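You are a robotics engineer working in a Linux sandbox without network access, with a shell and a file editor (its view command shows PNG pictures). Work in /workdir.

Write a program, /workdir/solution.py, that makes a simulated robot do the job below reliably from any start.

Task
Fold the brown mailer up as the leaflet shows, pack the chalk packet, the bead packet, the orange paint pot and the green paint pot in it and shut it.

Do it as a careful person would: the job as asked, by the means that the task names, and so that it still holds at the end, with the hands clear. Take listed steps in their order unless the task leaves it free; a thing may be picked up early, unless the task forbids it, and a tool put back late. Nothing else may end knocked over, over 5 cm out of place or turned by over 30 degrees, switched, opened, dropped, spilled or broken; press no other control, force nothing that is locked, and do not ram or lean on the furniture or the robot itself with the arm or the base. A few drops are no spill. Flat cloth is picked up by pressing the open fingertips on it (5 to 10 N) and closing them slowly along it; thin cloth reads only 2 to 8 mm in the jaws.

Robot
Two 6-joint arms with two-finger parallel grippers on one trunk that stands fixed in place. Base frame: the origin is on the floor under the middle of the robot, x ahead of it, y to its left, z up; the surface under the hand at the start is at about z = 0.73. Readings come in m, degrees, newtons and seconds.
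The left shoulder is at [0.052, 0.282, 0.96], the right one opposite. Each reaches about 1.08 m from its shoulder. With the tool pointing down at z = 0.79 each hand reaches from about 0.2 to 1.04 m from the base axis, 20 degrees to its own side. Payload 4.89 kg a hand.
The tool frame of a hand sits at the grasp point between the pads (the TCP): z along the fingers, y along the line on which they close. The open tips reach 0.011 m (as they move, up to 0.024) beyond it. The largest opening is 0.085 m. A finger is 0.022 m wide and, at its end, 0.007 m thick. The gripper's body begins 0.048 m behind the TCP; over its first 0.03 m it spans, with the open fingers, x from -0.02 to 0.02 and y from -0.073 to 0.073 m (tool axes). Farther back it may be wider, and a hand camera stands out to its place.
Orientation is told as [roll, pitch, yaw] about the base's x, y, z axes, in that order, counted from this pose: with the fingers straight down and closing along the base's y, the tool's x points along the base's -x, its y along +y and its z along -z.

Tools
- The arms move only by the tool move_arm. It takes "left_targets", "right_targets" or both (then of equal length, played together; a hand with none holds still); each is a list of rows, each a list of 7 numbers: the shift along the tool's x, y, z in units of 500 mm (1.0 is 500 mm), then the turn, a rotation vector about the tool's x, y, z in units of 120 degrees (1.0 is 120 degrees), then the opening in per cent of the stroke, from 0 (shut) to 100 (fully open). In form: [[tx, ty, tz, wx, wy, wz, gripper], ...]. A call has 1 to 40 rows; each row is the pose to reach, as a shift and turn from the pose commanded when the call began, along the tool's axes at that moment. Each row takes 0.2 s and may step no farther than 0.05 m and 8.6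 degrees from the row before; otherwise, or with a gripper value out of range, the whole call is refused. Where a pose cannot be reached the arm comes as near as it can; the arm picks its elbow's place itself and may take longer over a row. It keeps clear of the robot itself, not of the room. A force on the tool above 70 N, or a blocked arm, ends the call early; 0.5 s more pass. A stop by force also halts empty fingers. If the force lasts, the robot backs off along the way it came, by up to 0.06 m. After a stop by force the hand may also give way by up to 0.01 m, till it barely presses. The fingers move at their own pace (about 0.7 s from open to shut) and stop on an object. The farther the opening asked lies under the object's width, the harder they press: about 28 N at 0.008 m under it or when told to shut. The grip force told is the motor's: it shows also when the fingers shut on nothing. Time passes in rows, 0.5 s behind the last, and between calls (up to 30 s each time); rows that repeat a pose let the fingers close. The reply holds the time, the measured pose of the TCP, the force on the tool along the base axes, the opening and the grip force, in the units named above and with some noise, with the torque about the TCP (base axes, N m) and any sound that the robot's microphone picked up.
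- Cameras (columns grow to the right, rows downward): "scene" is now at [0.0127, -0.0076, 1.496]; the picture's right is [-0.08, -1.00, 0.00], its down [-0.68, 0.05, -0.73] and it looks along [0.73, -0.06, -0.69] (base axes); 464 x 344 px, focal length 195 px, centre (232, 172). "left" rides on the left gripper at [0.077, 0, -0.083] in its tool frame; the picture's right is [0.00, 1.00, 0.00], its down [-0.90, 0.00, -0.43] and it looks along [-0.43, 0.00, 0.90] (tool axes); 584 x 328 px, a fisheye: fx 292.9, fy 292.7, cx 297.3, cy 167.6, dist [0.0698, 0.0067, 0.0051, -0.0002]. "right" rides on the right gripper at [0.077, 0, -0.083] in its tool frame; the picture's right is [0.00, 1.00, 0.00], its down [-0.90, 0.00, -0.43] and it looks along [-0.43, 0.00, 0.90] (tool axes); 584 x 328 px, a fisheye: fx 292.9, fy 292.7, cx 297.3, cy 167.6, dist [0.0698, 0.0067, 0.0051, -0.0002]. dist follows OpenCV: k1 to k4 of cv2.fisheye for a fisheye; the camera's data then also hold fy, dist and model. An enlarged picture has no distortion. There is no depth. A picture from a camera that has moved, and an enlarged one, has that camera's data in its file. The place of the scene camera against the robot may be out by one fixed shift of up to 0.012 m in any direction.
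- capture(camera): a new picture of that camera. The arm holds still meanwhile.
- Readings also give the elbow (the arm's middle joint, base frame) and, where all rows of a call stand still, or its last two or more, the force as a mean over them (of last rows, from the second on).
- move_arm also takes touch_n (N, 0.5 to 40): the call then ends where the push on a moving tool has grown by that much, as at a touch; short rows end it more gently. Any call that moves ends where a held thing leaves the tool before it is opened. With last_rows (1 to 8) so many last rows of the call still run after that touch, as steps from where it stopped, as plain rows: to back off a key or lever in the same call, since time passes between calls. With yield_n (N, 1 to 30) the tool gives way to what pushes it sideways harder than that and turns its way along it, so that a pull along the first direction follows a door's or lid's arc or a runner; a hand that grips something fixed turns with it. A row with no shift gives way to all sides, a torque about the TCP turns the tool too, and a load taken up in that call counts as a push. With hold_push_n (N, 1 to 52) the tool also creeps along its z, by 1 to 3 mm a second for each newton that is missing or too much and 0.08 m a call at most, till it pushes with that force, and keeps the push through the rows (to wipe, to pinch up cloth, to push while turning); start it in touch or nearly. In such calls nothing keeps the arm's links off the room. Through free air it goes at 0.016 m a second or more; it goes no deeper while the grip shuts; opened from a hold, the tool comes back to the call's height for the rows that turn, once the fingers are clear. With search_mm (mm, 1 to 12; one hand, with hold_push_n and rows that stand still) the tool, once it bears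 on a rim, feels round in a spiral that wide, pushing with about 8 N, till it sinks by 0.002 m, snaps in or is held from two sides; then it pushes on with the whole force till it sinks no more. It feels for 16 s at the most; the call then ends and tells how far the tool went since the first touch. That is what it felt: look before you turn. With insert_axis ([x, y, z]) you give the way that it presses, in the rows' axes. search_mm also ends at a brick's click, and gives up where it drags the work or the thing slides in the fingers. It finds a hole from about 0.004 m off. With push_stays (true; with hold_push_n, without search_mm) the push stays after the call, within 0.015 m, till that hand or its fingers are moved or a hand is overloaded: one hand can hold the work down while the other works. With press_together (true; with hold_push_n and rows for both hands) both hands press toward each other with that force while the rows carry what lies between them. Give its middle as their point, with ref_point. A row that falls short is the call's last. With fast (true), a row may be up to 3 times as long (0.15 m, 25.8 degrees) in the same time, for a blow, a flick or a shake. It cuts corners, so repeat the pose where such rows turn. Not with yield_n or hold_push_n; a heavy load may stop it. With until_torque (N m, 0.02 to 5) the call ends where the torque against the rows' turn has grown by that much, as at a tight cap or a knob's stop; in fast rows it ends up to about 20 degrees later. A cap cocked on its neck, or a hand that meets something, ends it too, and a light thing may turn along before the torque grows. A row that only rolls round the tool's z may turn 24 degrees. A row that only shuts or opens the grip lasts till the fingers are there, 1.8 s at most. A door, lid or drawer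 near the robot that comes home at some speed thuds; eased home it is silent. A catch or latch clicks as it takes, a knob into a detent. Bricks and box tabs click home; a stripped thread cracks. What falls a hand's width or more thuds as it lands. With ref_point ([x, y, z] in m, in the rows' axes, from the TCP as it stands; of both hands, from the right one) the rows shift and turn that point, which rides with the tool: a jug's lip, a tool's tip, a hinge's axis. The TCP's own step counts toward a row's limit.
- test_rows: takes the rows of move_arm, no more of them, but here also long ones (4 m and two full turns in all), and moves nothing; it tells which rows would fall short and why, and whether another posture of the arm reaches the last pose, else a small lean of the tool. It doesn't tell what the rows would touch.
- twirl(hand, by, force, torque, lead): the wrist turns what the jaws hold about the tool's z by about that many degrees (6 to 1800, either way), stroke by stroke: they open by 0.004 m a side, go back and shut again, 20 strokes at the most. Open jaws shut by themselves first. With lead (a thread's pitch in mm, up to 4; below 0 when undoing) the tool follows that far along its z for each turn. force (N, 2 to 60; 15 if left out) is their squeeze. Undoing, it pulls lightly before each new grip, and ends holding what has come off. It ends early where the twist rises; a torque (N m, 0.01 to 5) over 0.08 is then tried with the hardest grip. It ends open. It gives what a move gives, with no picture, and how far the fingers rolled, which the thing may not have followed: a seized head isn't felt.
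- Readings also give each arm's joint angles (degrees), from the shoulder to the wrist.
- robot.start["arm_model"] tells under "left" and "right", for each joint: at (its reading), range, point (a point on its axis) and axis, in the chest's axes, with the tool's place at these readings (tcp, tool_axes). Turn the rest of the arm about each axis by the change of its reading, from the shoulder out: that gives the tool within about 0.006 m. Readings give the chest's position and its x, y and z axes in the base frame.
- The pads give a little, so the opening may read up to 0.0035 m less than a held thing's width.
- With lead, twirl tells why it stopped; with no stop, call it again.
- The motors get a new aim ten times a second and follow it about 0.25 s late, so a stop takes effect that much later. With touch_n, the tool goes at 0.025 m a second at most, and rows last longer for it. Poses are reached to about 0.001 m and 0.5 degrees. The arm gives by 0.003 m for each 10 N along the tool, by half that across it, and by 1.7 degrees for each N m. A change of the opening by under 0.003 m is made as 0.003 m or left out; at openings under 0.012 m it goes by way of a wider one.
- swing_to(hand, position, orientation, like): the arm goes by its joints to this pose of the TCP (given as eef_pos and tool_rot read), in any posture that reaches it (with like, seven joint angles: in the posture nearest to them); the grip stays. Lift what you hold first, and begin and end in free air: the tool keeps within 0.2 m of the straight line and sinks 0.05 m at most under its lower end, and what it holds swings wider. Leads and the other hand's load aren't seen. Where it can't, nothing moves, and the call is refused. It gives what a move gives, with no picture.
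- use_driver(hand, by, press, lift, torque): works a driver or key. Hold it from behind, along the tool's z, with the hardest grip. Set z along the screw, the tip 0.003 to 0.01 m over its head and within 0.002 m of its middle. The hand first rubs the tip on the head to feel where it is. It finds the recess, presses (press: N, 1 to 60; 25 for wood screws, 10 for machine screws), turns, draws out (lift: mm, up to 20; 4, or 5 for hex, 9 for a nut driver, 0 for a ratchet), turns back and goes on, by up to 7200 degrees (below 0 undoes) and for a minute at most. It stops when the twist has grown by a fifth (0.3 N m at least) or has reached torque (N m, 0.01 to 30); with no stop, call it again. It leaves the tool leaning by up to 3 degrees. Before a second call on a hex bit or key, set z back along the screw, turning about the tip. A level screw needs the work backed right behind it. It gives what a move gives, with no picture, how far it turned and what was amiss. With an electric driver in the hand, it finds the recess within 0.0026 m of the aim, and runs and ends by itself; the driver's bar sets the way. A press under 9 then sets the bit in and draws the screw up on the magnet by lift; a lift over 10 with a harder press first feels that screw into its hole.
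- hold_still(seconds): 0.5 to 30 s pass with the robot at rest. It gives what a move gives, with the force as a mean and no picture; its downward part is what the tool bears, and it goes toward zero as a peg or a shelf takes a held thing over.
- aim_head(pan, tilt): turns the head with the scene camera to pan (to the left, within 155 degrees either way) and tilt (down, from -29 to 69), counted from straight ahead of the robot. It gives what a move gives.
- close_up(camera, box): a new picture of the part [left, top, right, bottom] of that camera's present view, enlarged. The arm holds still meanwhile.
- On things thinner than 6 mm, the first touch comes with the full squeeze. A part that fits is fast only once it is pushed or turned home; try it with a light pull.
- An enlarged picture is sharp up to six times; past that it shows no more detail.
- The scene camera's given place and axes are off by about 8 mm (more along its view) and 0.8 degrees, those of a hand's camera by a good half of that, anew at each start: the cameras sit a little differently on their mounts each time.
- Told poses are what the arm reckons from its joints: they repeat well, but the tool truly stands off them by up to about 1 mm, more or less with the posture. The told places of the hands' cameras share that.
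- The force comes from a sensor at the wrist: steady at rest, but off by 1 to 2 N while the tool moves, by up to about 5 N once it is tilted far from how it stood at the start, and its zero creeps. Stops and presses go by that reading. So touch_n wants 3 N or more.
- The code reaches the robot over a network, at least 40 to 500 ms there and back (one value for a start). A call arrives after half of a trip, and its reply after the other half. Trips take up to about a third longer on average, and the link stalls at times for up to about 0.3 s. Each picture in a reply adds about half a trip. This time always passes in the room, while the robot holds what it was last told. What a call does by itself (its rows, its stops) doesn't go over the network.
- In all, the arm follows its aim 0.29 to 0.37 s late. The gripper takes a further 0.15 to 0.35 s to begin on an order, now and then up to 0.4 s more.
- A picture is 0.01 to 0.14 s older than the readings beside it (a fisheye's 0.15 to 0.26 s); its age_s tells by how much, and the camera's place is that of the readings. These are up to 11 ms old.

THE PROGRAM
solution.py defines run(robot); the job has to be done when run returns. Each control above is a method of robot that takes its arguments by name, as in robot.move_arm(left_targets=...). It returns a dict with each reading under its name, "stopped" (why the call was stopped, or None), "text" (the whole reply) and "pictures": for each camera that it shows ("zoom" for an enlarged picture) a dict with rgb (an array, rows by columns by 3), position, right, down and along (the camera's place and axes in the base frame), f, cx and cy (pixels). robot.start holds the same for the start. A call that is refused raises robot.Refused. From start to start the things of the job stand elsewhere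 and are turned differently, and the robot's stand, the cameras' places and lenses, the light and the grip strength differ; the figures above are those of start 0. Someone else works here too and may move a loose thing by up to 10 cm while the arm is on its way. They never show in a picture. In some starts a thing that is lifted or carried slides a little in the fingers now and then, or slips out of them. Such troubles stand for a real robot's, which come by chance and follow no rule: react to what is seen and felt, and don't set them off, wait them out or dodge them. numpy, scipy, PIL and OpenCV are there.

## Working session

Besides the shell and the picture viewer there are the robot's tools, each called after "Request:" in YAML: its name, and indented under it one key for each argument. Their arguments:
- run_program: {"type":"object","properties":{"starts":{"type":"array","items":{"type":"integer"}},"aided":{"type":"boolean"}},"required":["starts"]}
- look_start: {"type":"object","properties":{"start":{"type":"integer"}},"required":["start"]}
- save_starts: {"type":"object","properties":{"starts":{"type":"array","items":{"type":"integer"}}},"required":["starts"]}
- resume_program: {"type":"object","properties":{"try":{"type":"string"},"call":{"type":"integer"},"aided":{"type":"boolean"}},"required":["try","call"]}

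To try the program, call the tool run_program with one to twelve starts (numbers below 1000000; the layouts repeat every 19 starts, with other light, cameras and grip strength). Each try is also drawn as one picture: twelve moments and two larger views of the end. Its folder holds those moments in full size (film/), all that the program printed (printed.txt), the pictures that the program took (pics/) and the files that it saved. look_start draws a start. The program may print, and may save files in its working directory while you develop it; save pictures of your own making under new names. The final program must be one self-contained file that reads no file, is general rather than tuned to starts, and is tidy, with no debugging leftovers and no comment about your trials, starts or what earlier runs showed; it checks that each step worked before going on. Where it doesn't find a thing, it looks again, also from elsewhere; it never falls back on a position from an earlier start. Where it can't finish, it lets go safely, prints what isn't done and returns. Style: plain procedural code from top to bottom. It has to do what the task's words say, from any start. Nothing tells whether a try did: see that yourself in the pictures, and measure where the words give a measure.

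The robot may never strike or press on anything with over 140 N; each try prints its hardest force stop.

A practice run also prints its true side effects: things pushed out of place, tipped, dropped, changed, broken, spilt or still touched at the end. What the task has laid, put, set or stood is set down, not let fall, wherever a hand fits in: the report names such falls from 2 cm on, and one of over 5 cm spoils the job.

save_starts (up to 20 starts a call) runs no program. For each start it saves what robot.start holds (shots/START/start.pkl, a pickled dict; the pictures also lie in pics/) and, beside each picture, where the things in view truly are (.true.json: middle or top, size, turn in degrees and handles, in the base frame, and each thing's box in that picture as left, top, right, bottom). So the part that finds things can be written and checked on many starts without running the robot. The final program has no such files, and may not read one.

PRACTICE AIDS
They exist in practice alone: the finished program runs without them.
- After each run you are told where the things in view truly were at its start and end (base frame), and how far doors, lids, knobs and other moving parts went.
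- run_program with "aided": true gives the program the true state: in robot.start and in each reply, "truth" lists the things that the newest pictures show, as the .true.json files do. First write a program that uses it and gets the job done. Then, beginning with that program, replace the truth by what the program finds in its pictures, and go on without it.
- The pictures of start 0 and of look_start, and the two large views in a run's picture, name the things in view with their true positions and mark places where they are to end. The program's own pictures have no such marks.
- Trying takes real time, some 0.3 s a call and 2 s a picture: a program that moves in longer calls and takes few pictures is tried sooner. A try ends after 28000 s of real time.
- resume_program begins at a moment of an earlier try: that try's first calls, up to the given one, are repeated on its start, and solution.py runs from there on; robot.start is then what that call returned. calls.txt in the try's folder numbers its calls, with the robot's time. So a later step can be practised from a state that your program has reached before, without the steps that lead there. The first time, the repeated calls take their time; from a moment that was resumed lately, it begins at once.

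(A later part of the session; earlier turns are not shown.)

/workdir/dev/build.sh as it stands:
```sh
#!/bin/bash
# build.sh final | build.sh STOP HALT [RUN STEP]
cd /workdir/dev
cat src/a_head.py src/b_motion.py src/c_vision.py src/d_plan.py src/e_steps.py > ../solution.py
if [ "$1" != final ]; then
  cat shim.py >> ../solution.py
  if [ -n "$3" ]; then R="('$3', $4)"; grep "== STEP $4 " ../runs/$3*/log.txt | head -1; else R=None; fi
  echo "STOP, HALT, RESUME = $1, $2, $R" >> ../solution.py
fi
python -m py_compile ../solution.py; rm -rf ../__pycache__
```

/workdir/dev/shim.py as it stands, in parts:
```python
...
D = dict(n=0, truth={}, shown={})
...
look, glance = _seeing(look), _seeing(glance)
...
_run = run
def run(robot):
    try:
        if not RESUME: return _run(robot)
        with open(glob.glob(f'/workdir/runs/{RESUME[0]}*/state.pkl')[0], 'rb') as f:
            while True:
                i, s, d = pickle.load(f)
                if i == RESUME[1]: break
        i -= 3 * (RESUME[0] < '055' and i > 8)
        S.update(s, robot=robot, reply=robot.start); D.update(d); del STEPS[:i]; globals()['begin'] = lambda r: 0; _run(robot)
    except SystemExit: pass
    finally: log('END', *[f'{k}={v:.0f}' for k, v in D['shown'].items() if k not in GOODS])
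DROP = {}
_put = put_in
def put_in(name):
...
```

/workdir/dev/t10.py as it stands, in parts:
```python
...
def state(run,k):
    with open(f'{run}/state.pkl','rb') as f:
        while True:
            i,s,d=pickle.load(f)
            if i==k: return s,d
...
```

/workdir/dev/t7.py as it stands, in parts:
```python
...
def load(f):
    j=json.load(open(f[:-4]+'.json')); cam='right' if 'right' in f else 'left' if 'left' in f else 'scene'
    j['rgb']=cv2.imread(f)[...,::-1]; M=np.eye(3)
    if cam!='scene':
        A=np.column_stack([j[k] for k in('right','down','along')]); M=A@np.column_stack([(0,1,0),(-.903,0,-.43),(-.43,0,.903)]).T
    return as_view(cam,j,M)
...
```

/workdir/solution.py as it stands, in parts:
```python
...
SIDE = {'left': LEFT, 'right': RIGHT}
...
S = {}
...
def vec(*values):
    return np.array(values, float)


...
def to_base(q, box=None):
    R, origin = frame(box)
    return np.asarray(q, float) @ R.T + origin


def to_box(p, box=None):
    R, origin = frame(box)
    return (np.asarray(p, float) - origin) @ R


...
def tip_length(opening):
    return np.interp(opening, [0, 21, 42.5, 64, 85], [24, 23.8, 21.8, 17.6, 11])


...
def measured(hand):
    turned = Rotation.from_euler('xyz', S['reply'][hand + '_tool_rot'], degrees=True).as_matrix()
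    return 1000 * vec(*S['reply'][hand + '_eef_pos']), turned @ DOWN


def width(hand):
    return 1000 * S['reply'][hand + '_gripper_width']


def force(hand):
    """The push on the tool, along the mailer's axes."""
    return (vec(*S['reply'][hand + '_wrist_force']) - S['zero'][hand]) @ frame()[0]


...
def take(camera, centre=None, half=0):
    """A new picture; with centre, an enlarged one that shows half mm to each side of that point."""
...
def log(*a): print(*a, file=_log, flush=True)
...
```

```bash
cd /workdir/dev; cat src/c_vision.py
```

```text
# ---------------------------------------------------------------- seeing

def as_view(camera, picture, mount_axes):
    """A picture with its camera's data; 'warm' tells card from table whatever the shading."""
    rgb = picture['rgb'].astype(np.float32)
    light = rgb.sum(2)
    return dict(camera=camera, rgb=rgb, light=light, warm=(rgb[..., 0] - rgb[..., 2]) / (light + 20),
                position=1000 * vec(*picture['position']), mount_axes=mount_axes,
                axes=np.column_stack([picture[k] for k in ('right', 'down', 'along')]),
                focal=vec(picture['f'], picture.get('fy', picture['f'])),
                centre=vec(picture['cx'], picture['cy']) - 0.5,
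                dist=picture['dist'] if picture.get('model') == 'fisheye' else None)


def camera_pose(view, mounts=None):
    fix = vec(*[(mounts or S['mounts']).get((view['camera'], k), 0) for k in range(6)])
    M = view['mount_axes']
    return view['position'] + M @ fix[:3], turn(M @ fix[3:]) @ view['axes']


def project(view, points, mounts=None):
    position, axes = camera_pose(view, mounts)
    d = (points - position) @ axes
    if view['dist'] is None:
        scale = 1 / np.maximum(d[..., 2], 1)
    else:
        r = np.hypot(d[..., 0], d[..., 1]) + 1e-9
        angle = np.minimum(np.arctan2(r, d[..., 2]), 1.5)
        scale = angle * np.polyval([*view['dist'][::-1], 1], angle ** 2) / r
    return view['centre'] + view['focal'] * d[..., :2] * scale[..., None]


def sample(image, pixels, outside=np.nan):
    pixels = pixels.astype(np.float32)
    return cv2.remap(image, pixels[..., 0], pixels[..., 1], cv2.INTER_LINEAR,
                     borderMode=cv2.BORDER_CONSTANT, borderValue=[outside] * 3)


def take(camera, centre=None, half=0):
    """A new picture; with centre, an enlarged one that shows half mm to each side of that point."""
    if centre is None:
        picture = call('capture', camera=camera)['pictures'][camera]
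    else:
        whole = S['whole']
        u, v = project(whole, centre)
        size = whole['focal'][0] * half / ((centre - whole['position']) @ whole['axes'][:, 2])
        height, width = whole['light'].shape
        box = np.clip([u - size, v - 0.74 * size, u + size, v + 0.74 * size], 0, [width, height] * 2)
        picture = call('close_up', camera=camera, box=[int(b) for b in box])['pictures']['zoom']
    return as_view(camera, picture, np.eye(3) if camera == 'scene' else measured(camera)[1])


def silhouette(rims, shape):
    mask = np.zeros(shape, np.uint8)
    for rim in rims:
        for ring in (rim[:, 0], rim.mean(1), rim[:, 1]):
            cv2.fillPoly(mask, [np.round(np.clip(ring, -4000, 4000) * 8).astype(np.int32)], 1, shift=3)
    return cv2.morphologyEx(mask, cv2.MORPH_CLOSE, np.ones((3, 3), np.uint8))


def match_edges(view, known, span):
    """Pair the model's silhouette with the steps from card to table within span pixels of it.

    Gives the rim points' indices, their normals and targets in the picture, and how many were sought.
    """
    rims = [project(view, rim, known) for rim in folded_rims(known)]
    mask = silhouette(rims, view['light'].shape)
    pairs = np.concatenate(rims)
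    along = np.concatenate([np.roll(r[:, 1], -1, 0) - np.roll(r[:, 1], 1, 0) for r in rims])
    normals = along[:, ::-1] * [1, -1] / (np.linalg.norm(along, axis=1, keepdims=True) + 1e-9)
    normals, index = np.vstack([normals, -normals]), np.tile(np.arange(len(pairs)), 2)
    face = np.einsum('ijk,ik->ij', pairs[index], normals).argmax(1)
    points = pairs[index, face]

    def across(image, offsets):
        return sample(image, points[:, None] + normals[:, None] * offsets[:, None])

    on_outline = across(mask.astype(np.float32), vec(2.2, 3.5, 5)).sum(1) < 0.2
    near = cv2.dilate(mask, np.ones((61, 61), np.uint8)) > 0
    if on_outline.sum() < 20 or not mask.any():
        return index[:0], normals[:0], points[:0], 1
    index, normals, points = (2 * index + face)[on_outline], normals[on_outline], points[on_outline]
    table_level, card_level = np.percentile(view['warm'][near & (mask == 0)], 25), \
        np.percentile(view['warm'][mask > 0], 70)
    table_light = np.median(view['light'][near & (mask == 0)])
    offsets = np.arange(-span - 4, span + 4.1)
    card = (across(view['warm'], offsets) - table_level) / max(card_level - table_level, 0.08)
    windows = np.lib.stride_tricks.sliding_window_view(np.nan_to_num(card, nan=0.5), 9, 1)
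    lights = np.lib.stride_tricks.sliding_window_view(np.nan_to_num(across(view['light'], offsets)), 9, 1)
    inside, outside = windows[..., :2].mean(2), windows[..., 7:].mean(2)
    clear = (inside > 0.65) & (inside < 1.8) & (np.abs(outside) < 0.4) & \
        (lights[..., 6:].min(2) > 0.35 * table_light)
    step = np.clip(windows, 0, 1) @ vec(0, 1, 2, 2, 0, -2, -2, -1, 0) / 5
    score = np.where(clear, step - 0.3 * np.abs(offsets[4:-4]) / span, 0)
    rows, best = np.arange(len(index)), score.argmax(1)
    found = score[rows, best] > 0.3
    inside, outside = inside[rows, best, None], outside[rows, best, None]
    share = (windows[rows, best, 2:7] - outside) / np.maximum(inside - outside, 0.2)
    shift = offsets[4:-4][best] + np.clip(share, 0, 1).sum(1) - 2.5
    return index[found], normals[found], (points + normals * shift[:, None])[found], len(index)


def fit_model(views, start, loose, spans=(16, 10, 6, 3, 3)):
    """Fit the values named in loose (each with its expected spread) to the outlines in the views.

    Gives the fitted values, their standard errors and the share of the outline that was matched.
    """
    names, spread = list(loose), vec(*loose.values())
    change = np.zeros(len(names))

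    def values(change):
        return {**start, **{k: start.get(k, 0) + d for k, d in zip(names, change * spread)}}

    def misses(change):
        known = values(change)
        points = np.concatenate(folded_rims(known)).reshape(-1, 3)
        return np.concatenate([((project(view, points[index], known) - targets) * normals).sum(1)
                               for view, (index, normals, targets, _) in zip(views, matches)])

    for span in spans:
        matches = [match_edges(view, values(change), span) for view in views]
        miss = misses(change)
        J = np.column_stack([(misses(change + 0.01 * e) - miss) / 0.01 for e in np.eye(len(names))])
        update = np.zeros(len(names))
        for scale in span * vec(0.8, 0.5, 0.3, 0.2, 0.2):
            weight = 0.25 / (1 + ((miss + J @ update) / scale) ** 2) ** 2
            normal = J.T @ (J * weight[:, None]) + np.eye(len(names))
            update = -np.linalg.solve(normal, J.T @ (weight * miss) + change)
        change = change + update
    errors = dict(zip(names, spread * np.sqrt(np.diag(np.linalg.inv(normal)))))
    return values(change), errors, (np.abs(misses(change)) < 1.3).sum() / sum(m[3] for m in matches)


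CELL = 4.0
MAP_CORNER = vec(300, -700)
MAP_SHAPE = (250, 375)


def map_points(height=0.0):
    rows, cols = np.indices(MAP_SHAPE)
    return np.dstack([MAP_CORNER[0] + CELL * rows, MAP_CORNER[1] + CELL * cols,
                      np.full(MAP_SHAPE, TABLE + height)])


def from_above(view, key, height=0.0):
    return sample(view[key], project(view, map_points(height)))


def shadow_on_map(view, box):
    """The map's cells that the mailer hides from the camera."""
    eye = camera_pose(view)[0]
    rims = [eye + (rim - eye) * (TABLE - eye[2]) / (rim[..., 2:] - eye[2]) for rim in folded_rims(box)]
    return silhouette([((rim[..., :2] - MAP_CORNER) / CELL)[..., ::-1] for rim in rims], MAP_SHAPE)


def search_mailer(view, yaws):
    """The rough place of the mailer: where its silhouette best covers card and has table round it."""
    warm = from_above(view, 'warm')
    table_level = np.nanpercentile(warm[70:190, 100:300], 30)
    card = np.nan_to_num(np.clip((warm - table_level - 0.08) / 0.04, -1, 1)).astype(np.float32)
    card[from_above(view, 'light') < 110] = 0
    best = (-np.inf, None)
    for yaw in yaws:
        box = {**S['box'], 'yaw': yaw}
        mask = shadow_on_map(view, box)
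        band = cv2.dilate(mask, np.ones((13, 13), np.uint8)) - mask
        left, top, width, height = cv2.boundingRect(band)
        pattern = (mask / mask.sum() - band / band.sum())[top:top + height, left:left + width]
        _, score, _, (col, row) = cv2.minMaxLoc(cv2.matchTemplate(card, pattern.astype(np.float32), cv2.TM_CCORR))
        if score > best[0]:
            best = (score, {**box, 'x': box['x'] + CELL * (row - top), 'y': box['y'] + CELL * (col - left)})
    return best[1]


def locate_mailer(views, loose):
    """Fit the mailer's place and the named folds to the views; gives it and the share of it that was seen."""
    fitted, _, share = fit_model(views, {**S['box'], **S['mounts']}, dict(x=10, y=10, yaw=3, **loose))
    return {key: value for key, value in fitted.items() if key not in S['mounts']}, share


def view_from_head():
    return take('scene', to_base((40, 0, 30)), 330)


def view_from_above(hand, point, distance, offset=0):
    """A picture of the point by that hand's camera; offset turns it from the shoulder's side."""
    toward = azimuth(S['shoulders'][hand] - point)
    R = attitude(toward + offset, 12, toward)
    pose = point - R @ vec(48 - 0.42 * distance, 0, distance), R, 0
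    approach(**{hand: [overhead(S['pose'][hand], 170), pose]})
    return take(hand)


def look():
    """With the hands free, see where the mailer stands; gives the view. Seek it ever more widely if it is gone."""
    before, view = S['box'], view_from_head()
    box, share = locate_mailer([view], S['loose'])
    for camera, spread in (('scene', 45), ('scene', 180), ('left', 180)):
        if share < 0.4:
            park('left', 'right')
            view = take('scene') if camera == 'scene' else view_from_above('left', to_base((40, 0, 0), before), 330)
            S['box'] = search_mailer(view, before['yaw'] + np.arange(-spread, spread + 1, 5))
            park('left')
            view = view_from_head() if camera == 'scene' else view
            box, share = locate_mailer([view], S['loose'])
    S['box'] = before if share < 0.4 else box
    check(share >= 0.4, 'the mailer is not to be seen')
    return view


def glance():
    """With the hands at work, make sure that the mailer is still about where it was."""
    before, (box, share) = S['box'], locate_mailer([view_from_head()], S['loose'])
    moved = np.hypot(box['x'] - before['x'], box['y'] - before['y']) + 2 * abs(box['yaw'] - before['yaw'])
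    check(share >= 0.4 and moved < 30, 'the mailer is no longer where it was')
    S['box'] = box


def sticks_out(view, ear):
    """Whether the view shows card where there would be table with that ear folded in."""
    folded, unfolded = [silhouette([project(view, rim) for rim in folded_rims({**S['box'], ear: angle})],
                                   view['warm'].shape) for angle in (85, -35)]
    region = unfolded > cv2.dilate(folded, np.ones((5, 5)))
    return region.sum() > 20 and np.median(view['warm'][region]) > 0.7 * np.median(view['warm'][folded > 0])


def map_table():
    """Find the table's front edge, and for each cell of the map the distance to the nearest other thing."""
    view = take('scene')
    rgb, hidden = from_above(view, 'rgb'), cv2.dilate(shadow_on_map(view, S['box']), np.ones((9, 9), np.uint8))
    beside = (cv2.dilate(hidden, np.ones((25, 25), np.uint8)) > hidden) & (map_points()[..., 0] > S['box']['x'])
    ratio = np.log((np.nan_to_num(rgb) + 5) / (np.nanmedian(rgb[beside], 0) + 5))
    bare = (np.ptp(ratio, axis=2) < 0.2) & (ratio.mean(2) > -0.6) & (ratio.mean(2) < 0.3)
    labels = cv2.connectedComponents(cv2.morphologyEx(bare.astype(np.uint8), cv2.MORPH_OPEN, np.ones((3, 3))))[1]
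    table = np.isin(labels, np.flatnonzero(np.bincount(labels[beside & (labels > 0)]) > 50))
    cols = np.array([c for c in range(70, 310) if table[:, c].any() and not hidden[table[:, c].argmax() - 2, c]])
    front = map_points()[table.argmax(0)[cols], cols]
    slope, offset = theilslopes(front[:, 0], front[:, 1], method='joint')[:2]
    S['edge'] = (slope, offset)
    things = ~bare & (hidden == 0) & (from_edge(map_points()) > 20)
    things = cv2.morphologyEx(things.astype(np.uint8), cv2.MORPH_OPEN, np.ones((3, 3)))
    S['clearance'] = CELL * cv2.distanceTransform(1 - things, cv2.DIST_L2, 5)


def from_edge(points):
    return points[..., 0] - np.polyval(S['edge'], points[..., 1])


def clearance(points):
    cells = np.clip(np.round((points[..., :2] - MAP_CORNER) / CELL).astype(int), 0, vec(*MAP_SHAPE).astype(int) - 1)
    return S['clearance'][cells[..., 0], cells[..., 1]]


def survey():
    """Find the flat blank, and correct the three cameras' mounts by looking at it from several sides."""
    park('left', 'right')
    call('aim_head', pan=7 + 6 * S['attempt'] * (-1) ** S['attempt'], tilt=45)
    S['mounts'], S['whole'] = {}, take('scene')
    S['box'] = search_mailer(S['whole'], range(-135, 225, 5))
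    centre = to_base((80, 0, 0))
    views = []
    for hand, offsets in (('right', (-50, 50)), ('left', (-70, 0, 70))):
        views += [view_from_above(hand, centre, 300, offset) for offset in offsets]
        park(hand)
    views.append(take('scene', centre, 330))
    rough = locate_mailer(views[-1:], {})[0]
    S['box'] = search_mailer(views[3], rough['yaw'] + vec(-3, 0, 3))
    S['box'] = locate_mailer(views[:-1], {})[0]
    loose = {(camera, k): (12 if k < 3 else 1) if camera == 'scene' else (4 if k < 3 else 0.5)
             for camera in ('scene', 'left', 'right') for k in range(6)}
    start = {**S['box'], ('scene', 0): S['box']['x'] - rough['x'], ('scene', 1): S['box']['y'] - rough['y']}
    fitted = fit_model(views, start, dict(x=10, y=10, yaw=3) | loose, (12, 8, 5, 3, 3))[0]
    S['box'], S['mounts'] = {key: fitted[key] for key in S['box']}, {key: fitted[key] for key in loose}
    for view in views:
        check(fit_model([view], fitted, dict(x=0.1), (3,))[2] > 0.3, 'the pictures of the blank do not agree')
    map_table()


def goods_corners(size, x, y, yaw, foot):
    """The lower and the upper corners of a thing whose underside lies foot over the table."""
    across, length, height = size
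    ring = [vec(u * length, v * across, 0) / 2 for u in (-1, 1) for v in (-1, 1)] if length else \
        [across / 2 * heading(angle) for angle in range(0, 360, 15)]
    return np.array([ring, ring + vec(0, 0, height)]) @ turn([0, 0, yaw]).T + vec(x, y, TABLE + foot)


def colour_patches(view, name):
    """The patches of that thing's colour over the table: their outlines and about where they lie."""
    hue, spread, saturation, brightness = GOODS[name]['colour']
    hsv = cv2.cvtColor(cv2.GaussianBlur(view['rgb'], (0, 0), 0.7) / 255, cv2.COLOR_RGB2HSV)
    mask = (np.abs(wrap(hsv[..., 0] - hue)) < spread) & (hsv[..., 1] > saturation) & (hsv[..., 2] > brightness)
    mask = cv2.morphologyEx(mask.astype(np.uint8), cv2.MORPH_CLOSE, np.ones((5, 5)))
    points = map_points(22).reshape(-1, 3)
    pixels = project(view, points)
    patches = []
    for contour in cv2.findContours(mask, cv2.RETR_EXTERNAL, cv2.CHAIN_APPROX_NONE)[0]:
        hull = cv2.convexHull(contour)
        moments = cv2.moments(hull)
        if moments['m00'] > 60:
            middle = vec(moments['m10'], moments['m01']) / moments['m00']
            point = points[np.linalg.norm(pixels - middle, axis=1).argmin()]
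            if from_edge(point) > 0:
                patches.append((hull[:, 0].astype(float), point))
    return patches


def in_mailer(seen):
    return (np.abs(to_box(seen['foot'])[:2]) < (59, 88)).all()


def locate_goods(view, name):
    """Where the view shows that thing: its underside's middle, its length's yaw, its size, and the misfit.

    Its top must show whole; its sides may be too dark to show. It may lie on its side or on another thing.
    In the mailer it may be partly hidden, and then the misfit is large.
    """
    directions = np.array([cos_sin(angle) for angle in range(0, 360, 15)]).T
    flat, on_side = GOODS[name]['sizes']
    sightings = []
    for hull, point in colour_patches(view, name):
        extent = (hull @ directions).max(0)
        breadth = (extent + np.roll(extent, 12)).min()
        for size, foot, doubt in ((flat, 3, 0), (flat, 25, 0.015), (on_side, 2, 0.02)):
            def misses(values):
                corners = project(view, goods_corners(size, *values, foot)) @ directions
                return np.append(np.clip(extent, corners[1].max(0), corners.max((0, 1))) - extent,
                                 0.1 * (corners.max((0, 1)) - extent))

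            for yaw in (1, 60, 120) if size[1] else (1,):
                fit = least_squares(misses, [point[0], point[1], yaw], loss='soft_l1', max_nfev=20)
                miss = np.sqrt(np.mean(fit.fun[:24] ** 2)) / breadth + doubt
                seen = dict(foot=vec(*fit.x[:2], TABLE + foot), yaw=fit.x[2], size=size, miss=miss)
                if miss < 0.09 or in_mailer(seen):
                    sightings.append(seen)
    return min(sightings, key=lambda seen: seen['miss'], default=None)
```

```bash
cd /workdir; grep -A70 "== STEP 16" runs/060_start103/log.txt | cut -c1-190; python - <<'E'
from PIL import Image, ImageDraw
r='runs/059_start103/pics/'
n=['384_right','386_zoom','396_zoom','417_zoom','433_zoom','483_zoom']
W=Image.new('RGB',(3*620,2*460),'black')
for i,k in enumerate(n):
    a=Image.open(r+k+'.png').convert('RGB'); w,h=a.size
    if 'zoom' in k: a=a.crop((w*0.2,h*0.15,w*0.8,h*0.8)).resize((620,460),Image.LANCZOS)
    W.paste(a,((i%3)*620,(i//3)*460)); ImageDraw.Draw(W).text(((i%3)*620+4,(i//3)*460+4),k,fill='red')
W.save('dev/f103.png')
E
```

```text
== STEP 16 crease the tuck flap n=322 t=767 @-0.1,-0.9,0.1
323 770s park:353<crease_tuck:1315 | R(-318,-490,263.9) w0.0 F(-0,0,1)   
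   LOOK 324 moved 0.1 share 0.98 box 739,150,-0.2 err @-0.2,-1.0,0.2 F=93/90 B=89/88 Lid=-20/-22
   PLAN lid now 1 best 2 at [740. 150.  -0.]
325 774s approach:338<crease_tuck:1318 | L(124,-1,275.3) w67.8 F(-1,-0,-0) @-0.2,-1.0,0.2  
326 776s crease_tuck:1319 | L(124,0,204.6) w67.8 F(1,1,1)   
327 780s crease_tuck:1320 | L(107,1,200.9) w2.9 F(1,0,-1) chalk=[15. 54. 13.]t0 bead =[ 16. -56.  14.]t0 orang=[39. -1. 15.]t0 green=[-1.  0. 15.]t0 tk=21 @4.8,-0.9,0.2  
328 787s crease_tuck:1322 | L(85,1,181.6) w2.9 F(2,-0,10) chalk=[19. 54. 13.]t0 tk=95 Lid=-24 B=91 @8.8,-0.9,0.2  
329 790s crease_tuck:1323 | L(78,1,200.6) w2.9 F(1,-1,5) tk=50 Lid=-16 @7.8,-0.9,0.2  
330 793s set_opening:345<crease_tuck:1324 | L(77,1,202.0) w33.9 F(-1,1,0) Lid=-19   
331 794s crease_tuck:1325 | L(32,1,265.9) w33.9 F(0,1,-0)   
332 798s park:353<crease_tuck:1327 | L(-289,372,267.2) w33.9 F(1,1,-0)   
   LOOK 333 moved 8.7 share 0.97 box 748,150,-0.3 err @-0.6,-1.3,0.3 F=93/90 B=90/91 Lid=-17/-19 tk=48/50
== STEP 17 fold the wings in n=333 t=798 @-0.6,-1.3,0.3
334 803s approach:338<fold_wings:1338 | L(87,136,177.4) w40.6 F(1,1,-1) | R(87,-136,177.4) w42.2 F(1,0,0) @-0.6,-1.3,0.3  
335 804s fold_wings:1340 | L(79,117,138.3) w40.6 F(-0,0,1) | R(80,-117,138.1) w42.2 F(-1,-0,1)   
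336 806s fold_wings:1341 | L(72,117,139.8) w2.9 F(1,-2,1) | R(72,-116,139.4) w2.9 F(0,2,0) bead =[ 12. -56.  14.]t0 orang=[34. -1. 15.]t0 green=[-6. -0. 15.]t0 Lid=-12 @0.4,-1.2,0.3  
337 815s fold_wings:1344 | L(-21,78,91.9) w3.2 F(-2,-5,0) | R(-21,-78,92.5) w3.2 F(-1,-1,4) chalk=[ 5. 55. 13.]t0 bead =[  7. -55.  14.]t0 orang=[31.  1. 15.]t0 green=[-16.   1.  15.]t0 rw=9
338 818s set_opening:345<fold_wings:1346 | L(-22,78,91.9) w14.7 F(-2,-1,1) lw=88 @1.4,-1.2,0.3  
339 819s fold_wings:1348 | L(-58,78,106.3) w14.7 F(-2,-1,1) Lid=44   
340 824s approach:338<fold_wings:1349 | L(28,9,119.4) w0.0 F(1,0,0) @2.4,-0.2,0.3  
341 825s fold_wings:1351 | L(25,10,114.5) w0.0 F(1,-2,2)   
342 827s set_opening:345<fold_wings:1352 | R(-20,-78,92.1) w14.7 F(-2,-5,2) rw=88 @1.4,-0.2,0.3  
343 828s fold_wings:1354 | R(-57,-78,105.0) w14.7 F(-2,-4,0) @-0.6,-0.3,0.3  
344 830s fold_wings:1355 | R(-107,-107,125.3) w0.0 F(-1,-4,1)   
== STEP 18 shut the lid n=344 t=830 @-0.6,-0.3,0.3
345 831s shut_lid:1363 | L(21,10,111.6) w0.0 F(1,0,4) chalk=[ 1. 56. 13.]t0 @-2.6,0.7,0.3  
346 835s approach:338<shut_lid:1364 | R(-74,1,147.8) w0.0 F(-2,-4,0) bead =[  3. -55.  14.]t0 green=[-20.   1.  15.]t0 Lid=46 @-3.6,0.7,0.3  
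347 839s shut_lid:1366 | R(-38,-0,94.8) w0.0 F(-5,-0,1) chalk=[11. 59. 13.]t0 bead =[ 16. -56.  14.]t0 orang=[39.  2. 15.]t0 green=[-9.  1. 15.]t0 tk=112 Lid=53 @9.4,0.8,2.3  
348 840s shut_lid:1368 | L(17,10,106.8) w0.0 F(3,-0,2) | R(-41,-0,88.0) w0.0 F(-3,-0,1) Lid=57 @8.4,1.8,2.3  
349 842s shut_lid:1368 | L(13,10,102.5) w0.0 F(4,-0,5) | R(-44,-1,81.4) w0.0 F(-3,-0,-1) tk=110 Lid=61   
350 843s shut_lid:1368 | L(10,10,96.6) w0.0 F(3,0,6) | R(-48,-0,77.7) w0.0 F(-2,0,-1) tk=105 Lid=66 @7.4,1.8,2.3  
351 845s shut_lid:1368 | L(5,10,89.0) w0.0 F(0,-1,3) | R(-52,-1,75.3) w0.0 F(-0,0,-0) chalk=[ 8. 61. 13.]t0 orang=[36.  3. 15.]t0 tk=102 Lid=73 @6.4,1.8,2.3  
352 846s shut_lid:1370 | R(-93,-0,69.8) w0.0 F(1,-0,0)   
353 848s shut_lid:1372 | L(3,10,82.9) w0.0 F(-1,0,3) bead =[ 13. -55.  14.]t0 green=[-12.   3.  15.]t0 Lid=78 tk=100 @5.4,2.8,2.3  
354 849s shut_lid:1372 | L(2,10,78.0) w0.0 F(-1,-0,4) Lid=82 tk=97   
355 850s shut_lid:1372 | L(1,10,73.2) w0.0 F(-1,-2,4) Lid=86 tk=94 LT=79   
356 852s shut_lid:1372 | L(1,10,69.2) w0.0 F(-2,-0,5) Lid=89 tk=90   
357 853s shut_lid:1372 | L(1,10,67.0) w0.0 F(-2,-1,6) Lid=91 tk=88   
358 854s shut_lid:1372 | L(2,10,66.6) w0.0 F(-3,-1,12)   
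359 856s shut_lid:1376 | L(1,11,149.7) w0.0 F(-0,-1,1)   
360 862s park:353<shut_lid:1378 | L(-301,368,266.8) w0.0 F(-2,-1,1) | R(-325,-493,265.9) w0.0 F(1,4,0)   
   LOOK 361 moved 11.5 share 0.96 box 754,153,2.1 err @-0.5,-0.4,-0.1 F=93/90 B=91/91 Lid=90/91 tk=90/88
362 866s approach:338<shut_lid:1381 | L(-10,135,214.7) w0.0 F(-1,0,0) @-0.5,-0.4,-0.1  
   FINAL lid 87.18011506082247 0.8722044728434505
364 870s park:353<shut_lid:1383 | L(-290,377,266.2) w0.0 F(0,-2,-0)   
END F=90 lfe=90 rfe=90 tk=88 Lid=91 B=91 rbe=90 lbe=90 RI=101 RT=78 RO=90 LI=99 LT=79 LO=90 rw=88 lw=88
```

View /workdir/dev/f103.png

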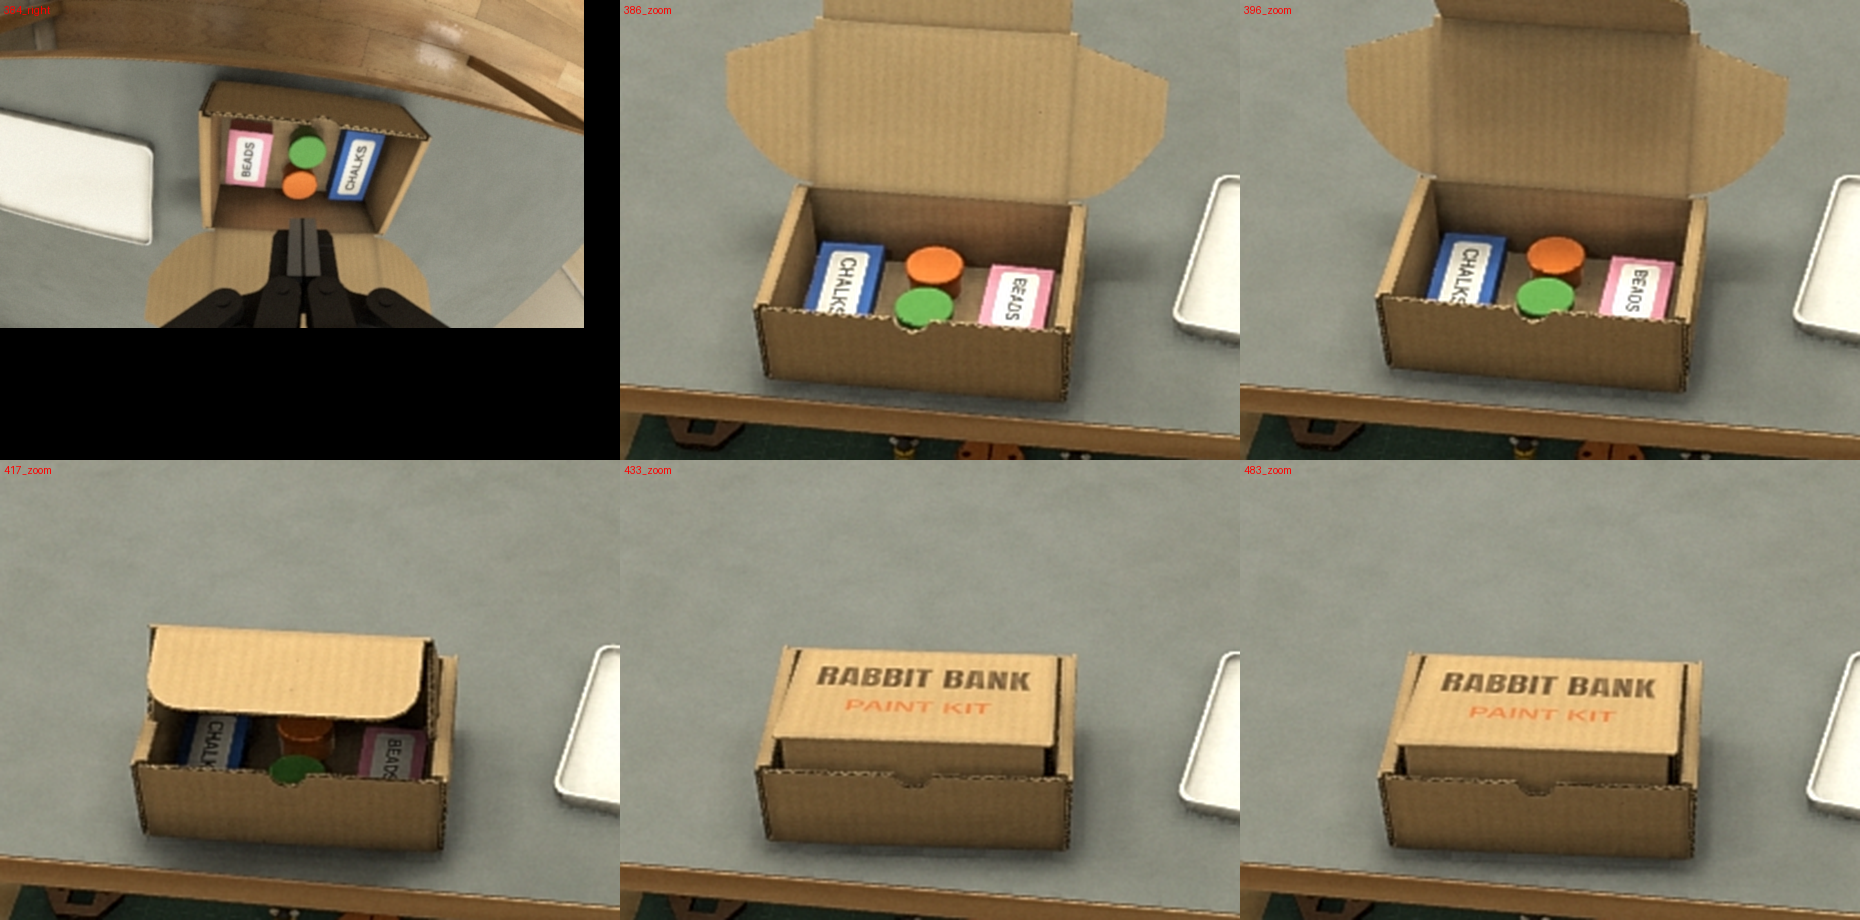

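```bash
cd /workdir/dev; cp -r src src_bak4; python - <<'E'
s=open('shim.py').read()
s=s.replace("globals()['begin'] = lambda r: 0; _run(robot)","globals()['begin'] = lambda r: 0\n        if FRESH:\n            D['shown'] = {}; S['pose'] = {h: (*measured(h), width(h)) for h in SIDE}; look()\n        _run(robot)")
s=s.replace("DROP = {}","DROP = {}\nFRESH = False")
open('shim.py','w').write(s)
E
./build.sh None True 060_start103 17; echo "FRESH = True" >> ../solution.py
```

```text
== STEP 17 fold the wings in n=333 t=798 @-0.6,-1.3,0.3
```

Request:
resume_program:
  try: "059_start103"
  call: 346
  aided: true

```text
start 103: the program ran to its end; ended at 887 s after 33 calls; force stops 0; side effects: none; picture: runs/061_start103/film.png
truly, at the start (base frame, m): brown mailer middle [0.844, 0.274, 0.731], turned 66.0 degrees; chalk packet middle [0.841, -0.173, 0.744], turned 171.0 degrees; brown mailer inside top [0.84, 0.276, 0.733], turned 66.0 degrees; bead packet middle [0.77, -0.161, 0.745], turned 171.0 degrees; orange paint pot middle [0.858, -0.067, 0.746], turned 171.0 degrees; green paint pot middle [0.787, -0.056, 0.746], turned 171.0 degrees; goods tray middle [0.811, -0.133, 0.736], turned 171.0 degrees; brown mailer tuck flap middle [0.599, 0.381, 0.731], turned to -0.0 degrees (shut 90.0, open 0.0); brown mailer lid middle [0.678, 0.347, 0.731], turned to -0.0 degrees (shut 90.0, open 0.0); brown mailer right lid wing middle [0.719, 0.442, 0.731], turned to 0.0 degrees (shut 90.0, open 0.0); brown mailer left lid wing middle [0.636, 0.252, 0.731], turned to 0.0 degrees (shut 90.0, open 0.0); brown mailer back wall middle [0.76, 0.311, 0.731], turned to -0.0 degrees (shut 90.0, open 0.0); brown mailer right back ear middle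 [0.807, 0.414, 0.731], turned to -0.0 degrees (shut 90.0, open 0.0); brown mailer left back ear middle [0.716, 0.206, 0.731], turned to 0.0 degrees (shut 90.0, open 0.0); brown mailer left inner wall middle [0.766, 0.096, 0.731], turned to 0.0 degrees (shut 90.0, open 0.0); brown mailer right outer wall middle [0.894, 0.387, 0.731], turned to -0.0 degrees (shut 90.0, open 0.0)
truly, at the end (base frame, m): 
truly, parts that move: brown mailer tuck flap turns from 90 (shut) to 0 (open) degrees: -0 at the start, -12.7 to 116.9 on the way, 88.1 at the end; brown mailer lid turns from 90 (shut) to 0 (open) degrees: -0 at the start, -53.2 to 91.5 on the way, 91.5 at the end; brown mailer right lid wing turns from 90 (shut) to 0 (open) degrees: 0 at the start, -0.1 to 91.3 on the way, 89.1 at the end; brown mailer left lid wing turns from 90 (shut) to 0 (open) degrees: 0 at the start, -0.6 to 91.2 on the way, 89 at the end; brown mailer back wall turns from 90 (shut) to 0 (open) degrees: -0 at the start, -0 to 158.3 on the way, 90.8 at the end; brown mailer right back ear turns from 90 (shut) to 0 (open) degrees: -0 at the start, -62.5 to 147.5 on the way, 89.5 at the end; brown mailer left back ear turns from 90 (shut) to 0 (open) degrees: 0 at the start, -62.5 to 146 on the way, 89.5 at the end; brown mailer left inner wall turns from 90 (shut) to 0 (open) degrees: 0 at the start, 0 to 125.9 on the way, 99.7 at the end
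The mailer is folded, packed and shut.
```

```bash
cd /workdir; cat runs/061_start103/log.txt | cut -c1-260; cat runs/059_start103/printed.txt; head -3 runs/059_start103/calls.txt; grep -n "close_up\|capture" runs/059_start103/calls.txt | tail -12
```

```text
   close_up chalk=[10. 55. 13.]t0 bead =[  9. -55.  14.]t0 orang=[35. -0. 15.]t0 green=[-6.  1. 15.]t0
   LOOK 334 moved 1.8 share 0.98 box 749,150,-0.5 err @-0.0,-0.8,0.5 F=93/0 B=90/0 Lid=-16/0 tk=48/0
== STEP 17 fold the wings in n=334 t=815 @-0.0,-0.8,0.5
335 820s approach:338<fold_wings:1338 | L(87,136,177.5) w42.9 F(1,2,-0) | R(86,-135,177.3) w42.2 F(1,1,0) tk=50 Lid=-19 RT=78 LT=80 rbe=90 lbe=90 RO=90 LO=90 @-0.0,-0.8,0.5  
336 821s fold_wings:1340 | L(80,117,137.7) w42.9 F(1,-0,1) | R(80,-117,137.2) w42.2 F(-0,-0,1)   
337 824s fold_wings:1341 | L(72,116,139.2) w2.9 F(0,-3,-1) | R(72,-117,139.3) w2.9 F(1,1,1) Lid=-11 LI=99 @1.0,-0.8,0.5  
338 832s fold_wings:1344 | L(-21,78,91.4) w3.2 F(-2,-5,1) | R(-20,-78,91.6) w3.2 F(-2,-2,3) chalk=[ 3. 56. 13.]t0 bead =[  1. -54.  14.]t0 green=[-18.   2.  15.]t0 lw=91 rw=91 lfe=90 rfe=90 RI=101 @0.9,0.2,0.5  
339 834s set_opening:345<fold_wings:1346 | L(-20,79,91.6) w14.7 F(-2,-1,1) lw=88 @2.0,-0.8,-0.5  
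340 835s fold_wings:1348 | L(-58,79,105.3) w14.7 F(-3,-1,-0) Lid=44   
341 840s approach:338<fold_wings:1349 | L(28,10,118.2) w0.0 F(-0,-2,1) @2.0,-0.8,0.5  
342 840s fold_wings:1351 | L(25,10,115.1) w0.0 F(2,0,1)   
343 843s set_opening:345<fold_wings:1352 | R(-21,-79,91.6) w14.7 F(-2,-6,1) rw=88 @1.0,-0.8,0.5  
344 844s fold_wings:1354 | R(-58,-79,105.5) w14.7 F(-2,-5,0) B=91 F=90 @-0.0,-0.8,0.5  
345 846s fold_wings:1355 | R(-108,-109,125.6) w0.0 F(-2,-5,-0)   
== STEP 18 shut the lid n=345 t=846 @-0.0,-0.8,0.5
346 847s shut_lid:1363 | L(20,10,111.6) w0.0 F(1,2,2) chalk=[-3. 55. 13.]t0 bead =[ -4. -55.  14.]t0 orang=[26.  1. 15.]t0 green=[-24.   1.  15.]t0 Lid=46 @-5.0,-0.9,0.5  
347 851s approach:338<shut_lid:1364 | R(-75,-0,147.4) w0.0 F(-2,-4,0) @-6.0,-0.9,0.5  
348 854s shut_lid:1366 | R(-38,0,95.6) w0.0 F(-3,1,1) chalk=[ 7. 57. 13.]t0 bead =[  7. -56.  14.]t0 orang=[37.  2. 15.]t0 green=[-13.   1.  15.]t0 tk=117 Lid=51 @5.9,0.2,1.5  
349 856s shut_lid:1368 | L(16,10,108.2) w0.0 F(3,1,2) | R(-41,0,88.5) w0.0 F(-2,-1,1) Lid=55   
350 858s shut_lid:1368 | L(13,10,103.4) w0.0 F(5,1,3) | R(-44,-0,82.0) w0.0 F(-3,-1,-1) Lid=59 @4.9,0.2,1.5  
351 859s shut_lid:1368 | L(8,11,97.4) w0.0 F(2,1,4) | R(-48,-0,77.4) w0.0 F(-2,-1,-0) tk=111 Lid=65 @3.9,0.2,2.5  
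352 861s shut_lid:1368 | L(6,10,91.2) w0.0 F(4,2,4) | R(-53,-0,75.5) w0.0 F(-2,-0,-1) tk=104 Lid=70   
353 862s shut_lid:1370 | R(-92,-0,70.2) w0.0 F(-0,0,0)   
354 864s shut_lid:1372 | L(3,10,83.3) w0.0 F(0,1,3) chalk=[ 4. 58. 13.]t0 green=[-16.   2.  15.]t0 Lid=77 tk=100   
355 865s shut_lid:1372 | L(2,10,78.2) w0.0 F(2,1,3) Lid=82 tk=97 @2.9,0.2,2.5  
356 866s shut_lid:1372 | L(1,10,73.8) w0.0 F(1,-0,3) Lid=85 tk=94 @2.9,1.2,2.5  
357 868s shut_lid:1372 | L(0,10,69.4) w0.0 F(-1,1,4) Lid=89 tk=91   
358 869s shut_lid:1372 | L(1,10,67.1) w0.0 F(-0,1,5) Lid=91 tk=88   
359 870s shut_lid:1372 | L(1,10,66.7) w0.0 F(-2,1,11)   
360 872s shut_lid:1372 | L(1,10,66.4) w0.0 F(-3,1,17)   
361 874s shut_lid:1376 | L(1,10,150.1) w0.0 F(-0,1,-1)   
362 879s park:353<shut_lid:1378 | L(-303,367,266.9) w0.0 F(1,0,-1) | R(-325,-493,265.6) w0.0 F(1,3,0)   
   LOOK 363 moved 8.0 share 0.95 box 753,151,1.6 err @-0.7,-0.2,0.4 F=93/90 B=91/91 Lid=90/91 tk=90/88
364 883s approach:338<shut_lid:1381 | L(-11,136,214.6) w0.0 F(-0,1,-0) @-0.7,-0.2,0.4  
   FINAL lid 87.32436646322931 0.8631921824104235
366 887s park:353<shut_lid:1383 | L(-293,376,267.0) w0.0 F(0,-1,-1)   
END tk=88 Lid=91 RT=78 LT=80 rbe=90 lbe=90 RO=90 LO=90 LI=99 lw=88 rw=88 lfe=90 rfe=90 RI=101 B=91 F=90
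pack the chalk packet: the chalk packet is not held by its middle
shut the lid: the tuck flap has caught on the front wall
shut the lid: the lid does not go down
shut the lid: the lid does not go down
shut the lid: the lid does not go down
shut the lid: the lid does not go down
shut the lid: the lid does not go down
Not done: shut the lid
1 2.3 s move_arm
2 3.6 s aim_head
3 3.7 s capture
320:320 757.1 s close_up
322:322 760.9 s capture
326:326 767.4 s capture
328:328 769.9 s close_up
335:335 783.2 s capture
337:337 787.0 s close_up
346:346 815.2 s close_up
366:366 866.9 s close_up
381:381 900.8 s close_up
397:397 936.9 s close_up
413:413 972.2 s close_up
429:429 1007.4 s close_up
```

```bash
cd /workdir/dev; cat > probe.py <<'E'
def run(robot):
    S.update(robot=robot, reply=robot.start)
    with open(glob.glob('/workdir/runs/061_start103/state.pkl')[0], 'rb') as f: i, s, d = pickle.load(f)
    S.update(s, robot=robot, reply=robot.start)
    take('scene', to_base((0, 0, 40)), 130); take('left'); take('right')
    for h in SIDE:
        p, R = measured(h); log(h, to_box(p + R[:, 2] * tip_length(width(h))), force(h), S['reply'][h + '_wrist_force'])
    for k, x in D['truth'].items():
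        log(k, to_box(1000 * vec(*x['centre'])), x.get('now'), x.get('tilt'), x.get('yaw'))
E
./build.sh None True; cat probe.py >> ../solution.py
```

```text
(no output)
```

Request:
resume_program:
  try: "059_start103"
  call: 362
  aided: true

```text
start 103: the program crashed; ended at 859 s after 3 calls; force stops 0; side effects: kit lid is still touched; kit flap is still touched; picture: runs/062_start103/film.png
truly, at the start (base frame, m): brown mailer middle [0.844, 0.274, 0.731], turned 66.0 degrees; chalk packet middle [0.841, -0.173, 0.744], turned 171.0 degrees; brown mailer inside top [0.84, 0.276, 0.733], turned 66.0 degrees; bead packet middle [0.77, -0.161, 0.745], turned 171.0 degrees; orange paint pot middle [0.858, -0.067, 0.746], turned 171.0 degrees; green paint pot middle [0.787, -0.056, 0.746], turned 171.0 degrees; goods tray middle [0.811, -0.133, 0.736], turned 171.0 degrees; brown mailer tuck flap middle [0.599, 0.381, 0.731], turned to -0.0 degrees (shut 90.0, open 0.0); brown mailer lid middle [0.678, 0.347, 0.731], turned to -0.0 degrees (shut 90.0, open 0.0); brown mailer right lid wing middle [0.719, 0.442, 0.731], turned to 0.0 degrees (shut 90.0, open 0.0); brown mailer left lid wing middle [0.636, 0.252, 0.731], turned to 0.0 degrees (shut 90.0, open 0.0); brown mailer back wall middle [0.76, 0.311, 0.731], turned to -0.0 degrees (shut 90.0, open 0.0); brown mailer right back ear middle [0.807, 0.414, 0.731], turned to -0.0 degrees (shut 90.0, open 0.0); brown mailer left back ear middle [0.716, 0.206, 0.731], turned to 0.0 degrees (shut 90.0, open 0.0); brown mailer left inner wall middle [0.766, 0.096, 0.731], turned to 0.0 degrees (shut 90.0, open 0.0); brown mailer right outer wall middle [0.894, 0.387, 0.731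], turned to -0.0 degrees (shut 90.0, open 0.0)
truly, at the end (base frame, m): brown mailer middle [0.76, 0.151, 0.732], turned -89.0 degrees; chalk packet middle [0.76, 0.21, 0.743], turned 92.0 degrees; bead packet middle [0.761, 0.096, 0.744], turned 90.0 degrees; brown mailer tuck flap middle [0.71, 0.15, 0.825], turned to 104.2 degrees (shut 90.0, open 0.0); brown mailer lid middle [0.767, 0.151, 0.825], turned to 59.3 degrees (shut 90.0, open 0.0); brown mailer front wall middle [0.7, 0.15, 0.764], turned to 89.2 degrees (shut 90.0, open 0.0); brown mailer left lid wing middle [0.753, 0.231, 0.804], turned to 88.4 degrees (shut 90.0, open 0.0); brown mailer left wall top middle [0.758, 0.239, 0.797], turned to 80.1 degrees (shut 90.0, open 0.0); brown mailer right lid wing middle [0.757, 0.071, 0.804], turned to 88.4 degrees (shut 90.0, open 0.0); brown mailer back wall middle [0.818, 0.152, 0.764], turned to 91.2 degrees (shut 90.0, open 0.0); brown mailer left inner wall middle [0.758, 0.235, 0.766], turned to 99.2 degrees (shut 90.0, open 0.0); brown mailer left front ear middle [0.725, 0.238, 0.763], turned to 89.5 degrees (shut 90.0, open 0.0); brown mailer right front ear middle [0.729, 0.063, 0.763], turned to 89.5 degrees (shut 90.0, open 0.0); brown mailer left outer wall middle [0.758, 0.242, 0.764], turned to 89.6 degrees (shut 90.0, open 0.0); brown mailer right wall top middle [0.762, 0.064, 0.797], turned to 78.1 degrees (shut 90.0, open 0.0); brown mailer right inner wall middle [0.762, 0.067, 0.766], turned to 101.1 degrees (shut 90.0, open 0.0)
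truly, parts that move: brown mailer tuck flap turns from 90 (shut) to 0 (open) degrees: -0 at the start, -0 to 107.7 on the way, 104.2 at the end; brown mailer lid turns from 90 (shut) to 0 (open) degrees: -0 at the start, -19.2 to 59.3 on the way, 59.3 at the end; brown mailer right lid wing turns from 90 (shut) to 0 (open) degrees: 0 at the start, -0.1 to 91.5 on the way, 88.4 at the end; brown mailer left lid wing turns from 90 (shut) to 0 (open) degrees: 0 at the start, -0.1 to 91.4 on the way, 88.4 at the end; brown mailer back wall turns from 90 (shut) to 0 (open) degrees: -0 at the start, -0 to 91.2 on the way, 91.2 at the end; brown mailer right back ear turns from 90 (shut) to 0 (open) degrees: -0 at the start, -0 to -0 on the way, -0 at the end; brown mailer left back ear turns from 90 (shut) to 0 (open) degrees: 0 at the start, 0 to 0 on the way, 0 at the end; brown mailer left inner wall turns from 90 (shut) to 0 (open) degrees: 0 at the start, 0 to 99.2 on the way, 99.2 at the end
Traceback (most recent call last):
  File "solution.py", line 1592, in run
    log(k, to_box(1000 * vec(*x['centre'])), x.get('now'), x.get('tilt'), x.get('yaw'))
                              ~^^^^^^^^^^
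KeyError: 'centre'
```

```bash
cd /workdir; cat runs/062_start103/log.txt | cut -c1-260; ls runs/062_start103/pics | tail
```

```text
   close_up chalk=[10. 60. 13.]t0 bead =[ 12. -54.  14.]t0 orang=[40.  4. 15.]t0 green=[-9.  2. 15.]t0 tk=104 Lid=59 F=89 lw=88 LT=80 rw=88 B=91 LI=99 rfe=90 LO=90
   capture lfe=90
left [ 13.5  10.5 106. ] [ 8.6 -1.   9.8] [8.2, -1.5, 9.7]
right [-45.1   0.6  82.8] [-3.6 -3.7  3. ] [-3.5, -2.6, 1.7]
brown mailer [10.9  1.3  2. ] None 0 -89.0
chalk packet [10.5 60.3 13. ] None 0 92.0
418_zoom.json
418_zoom.png
419_left.json
419_left.png
420_right.json
420_right.png
```

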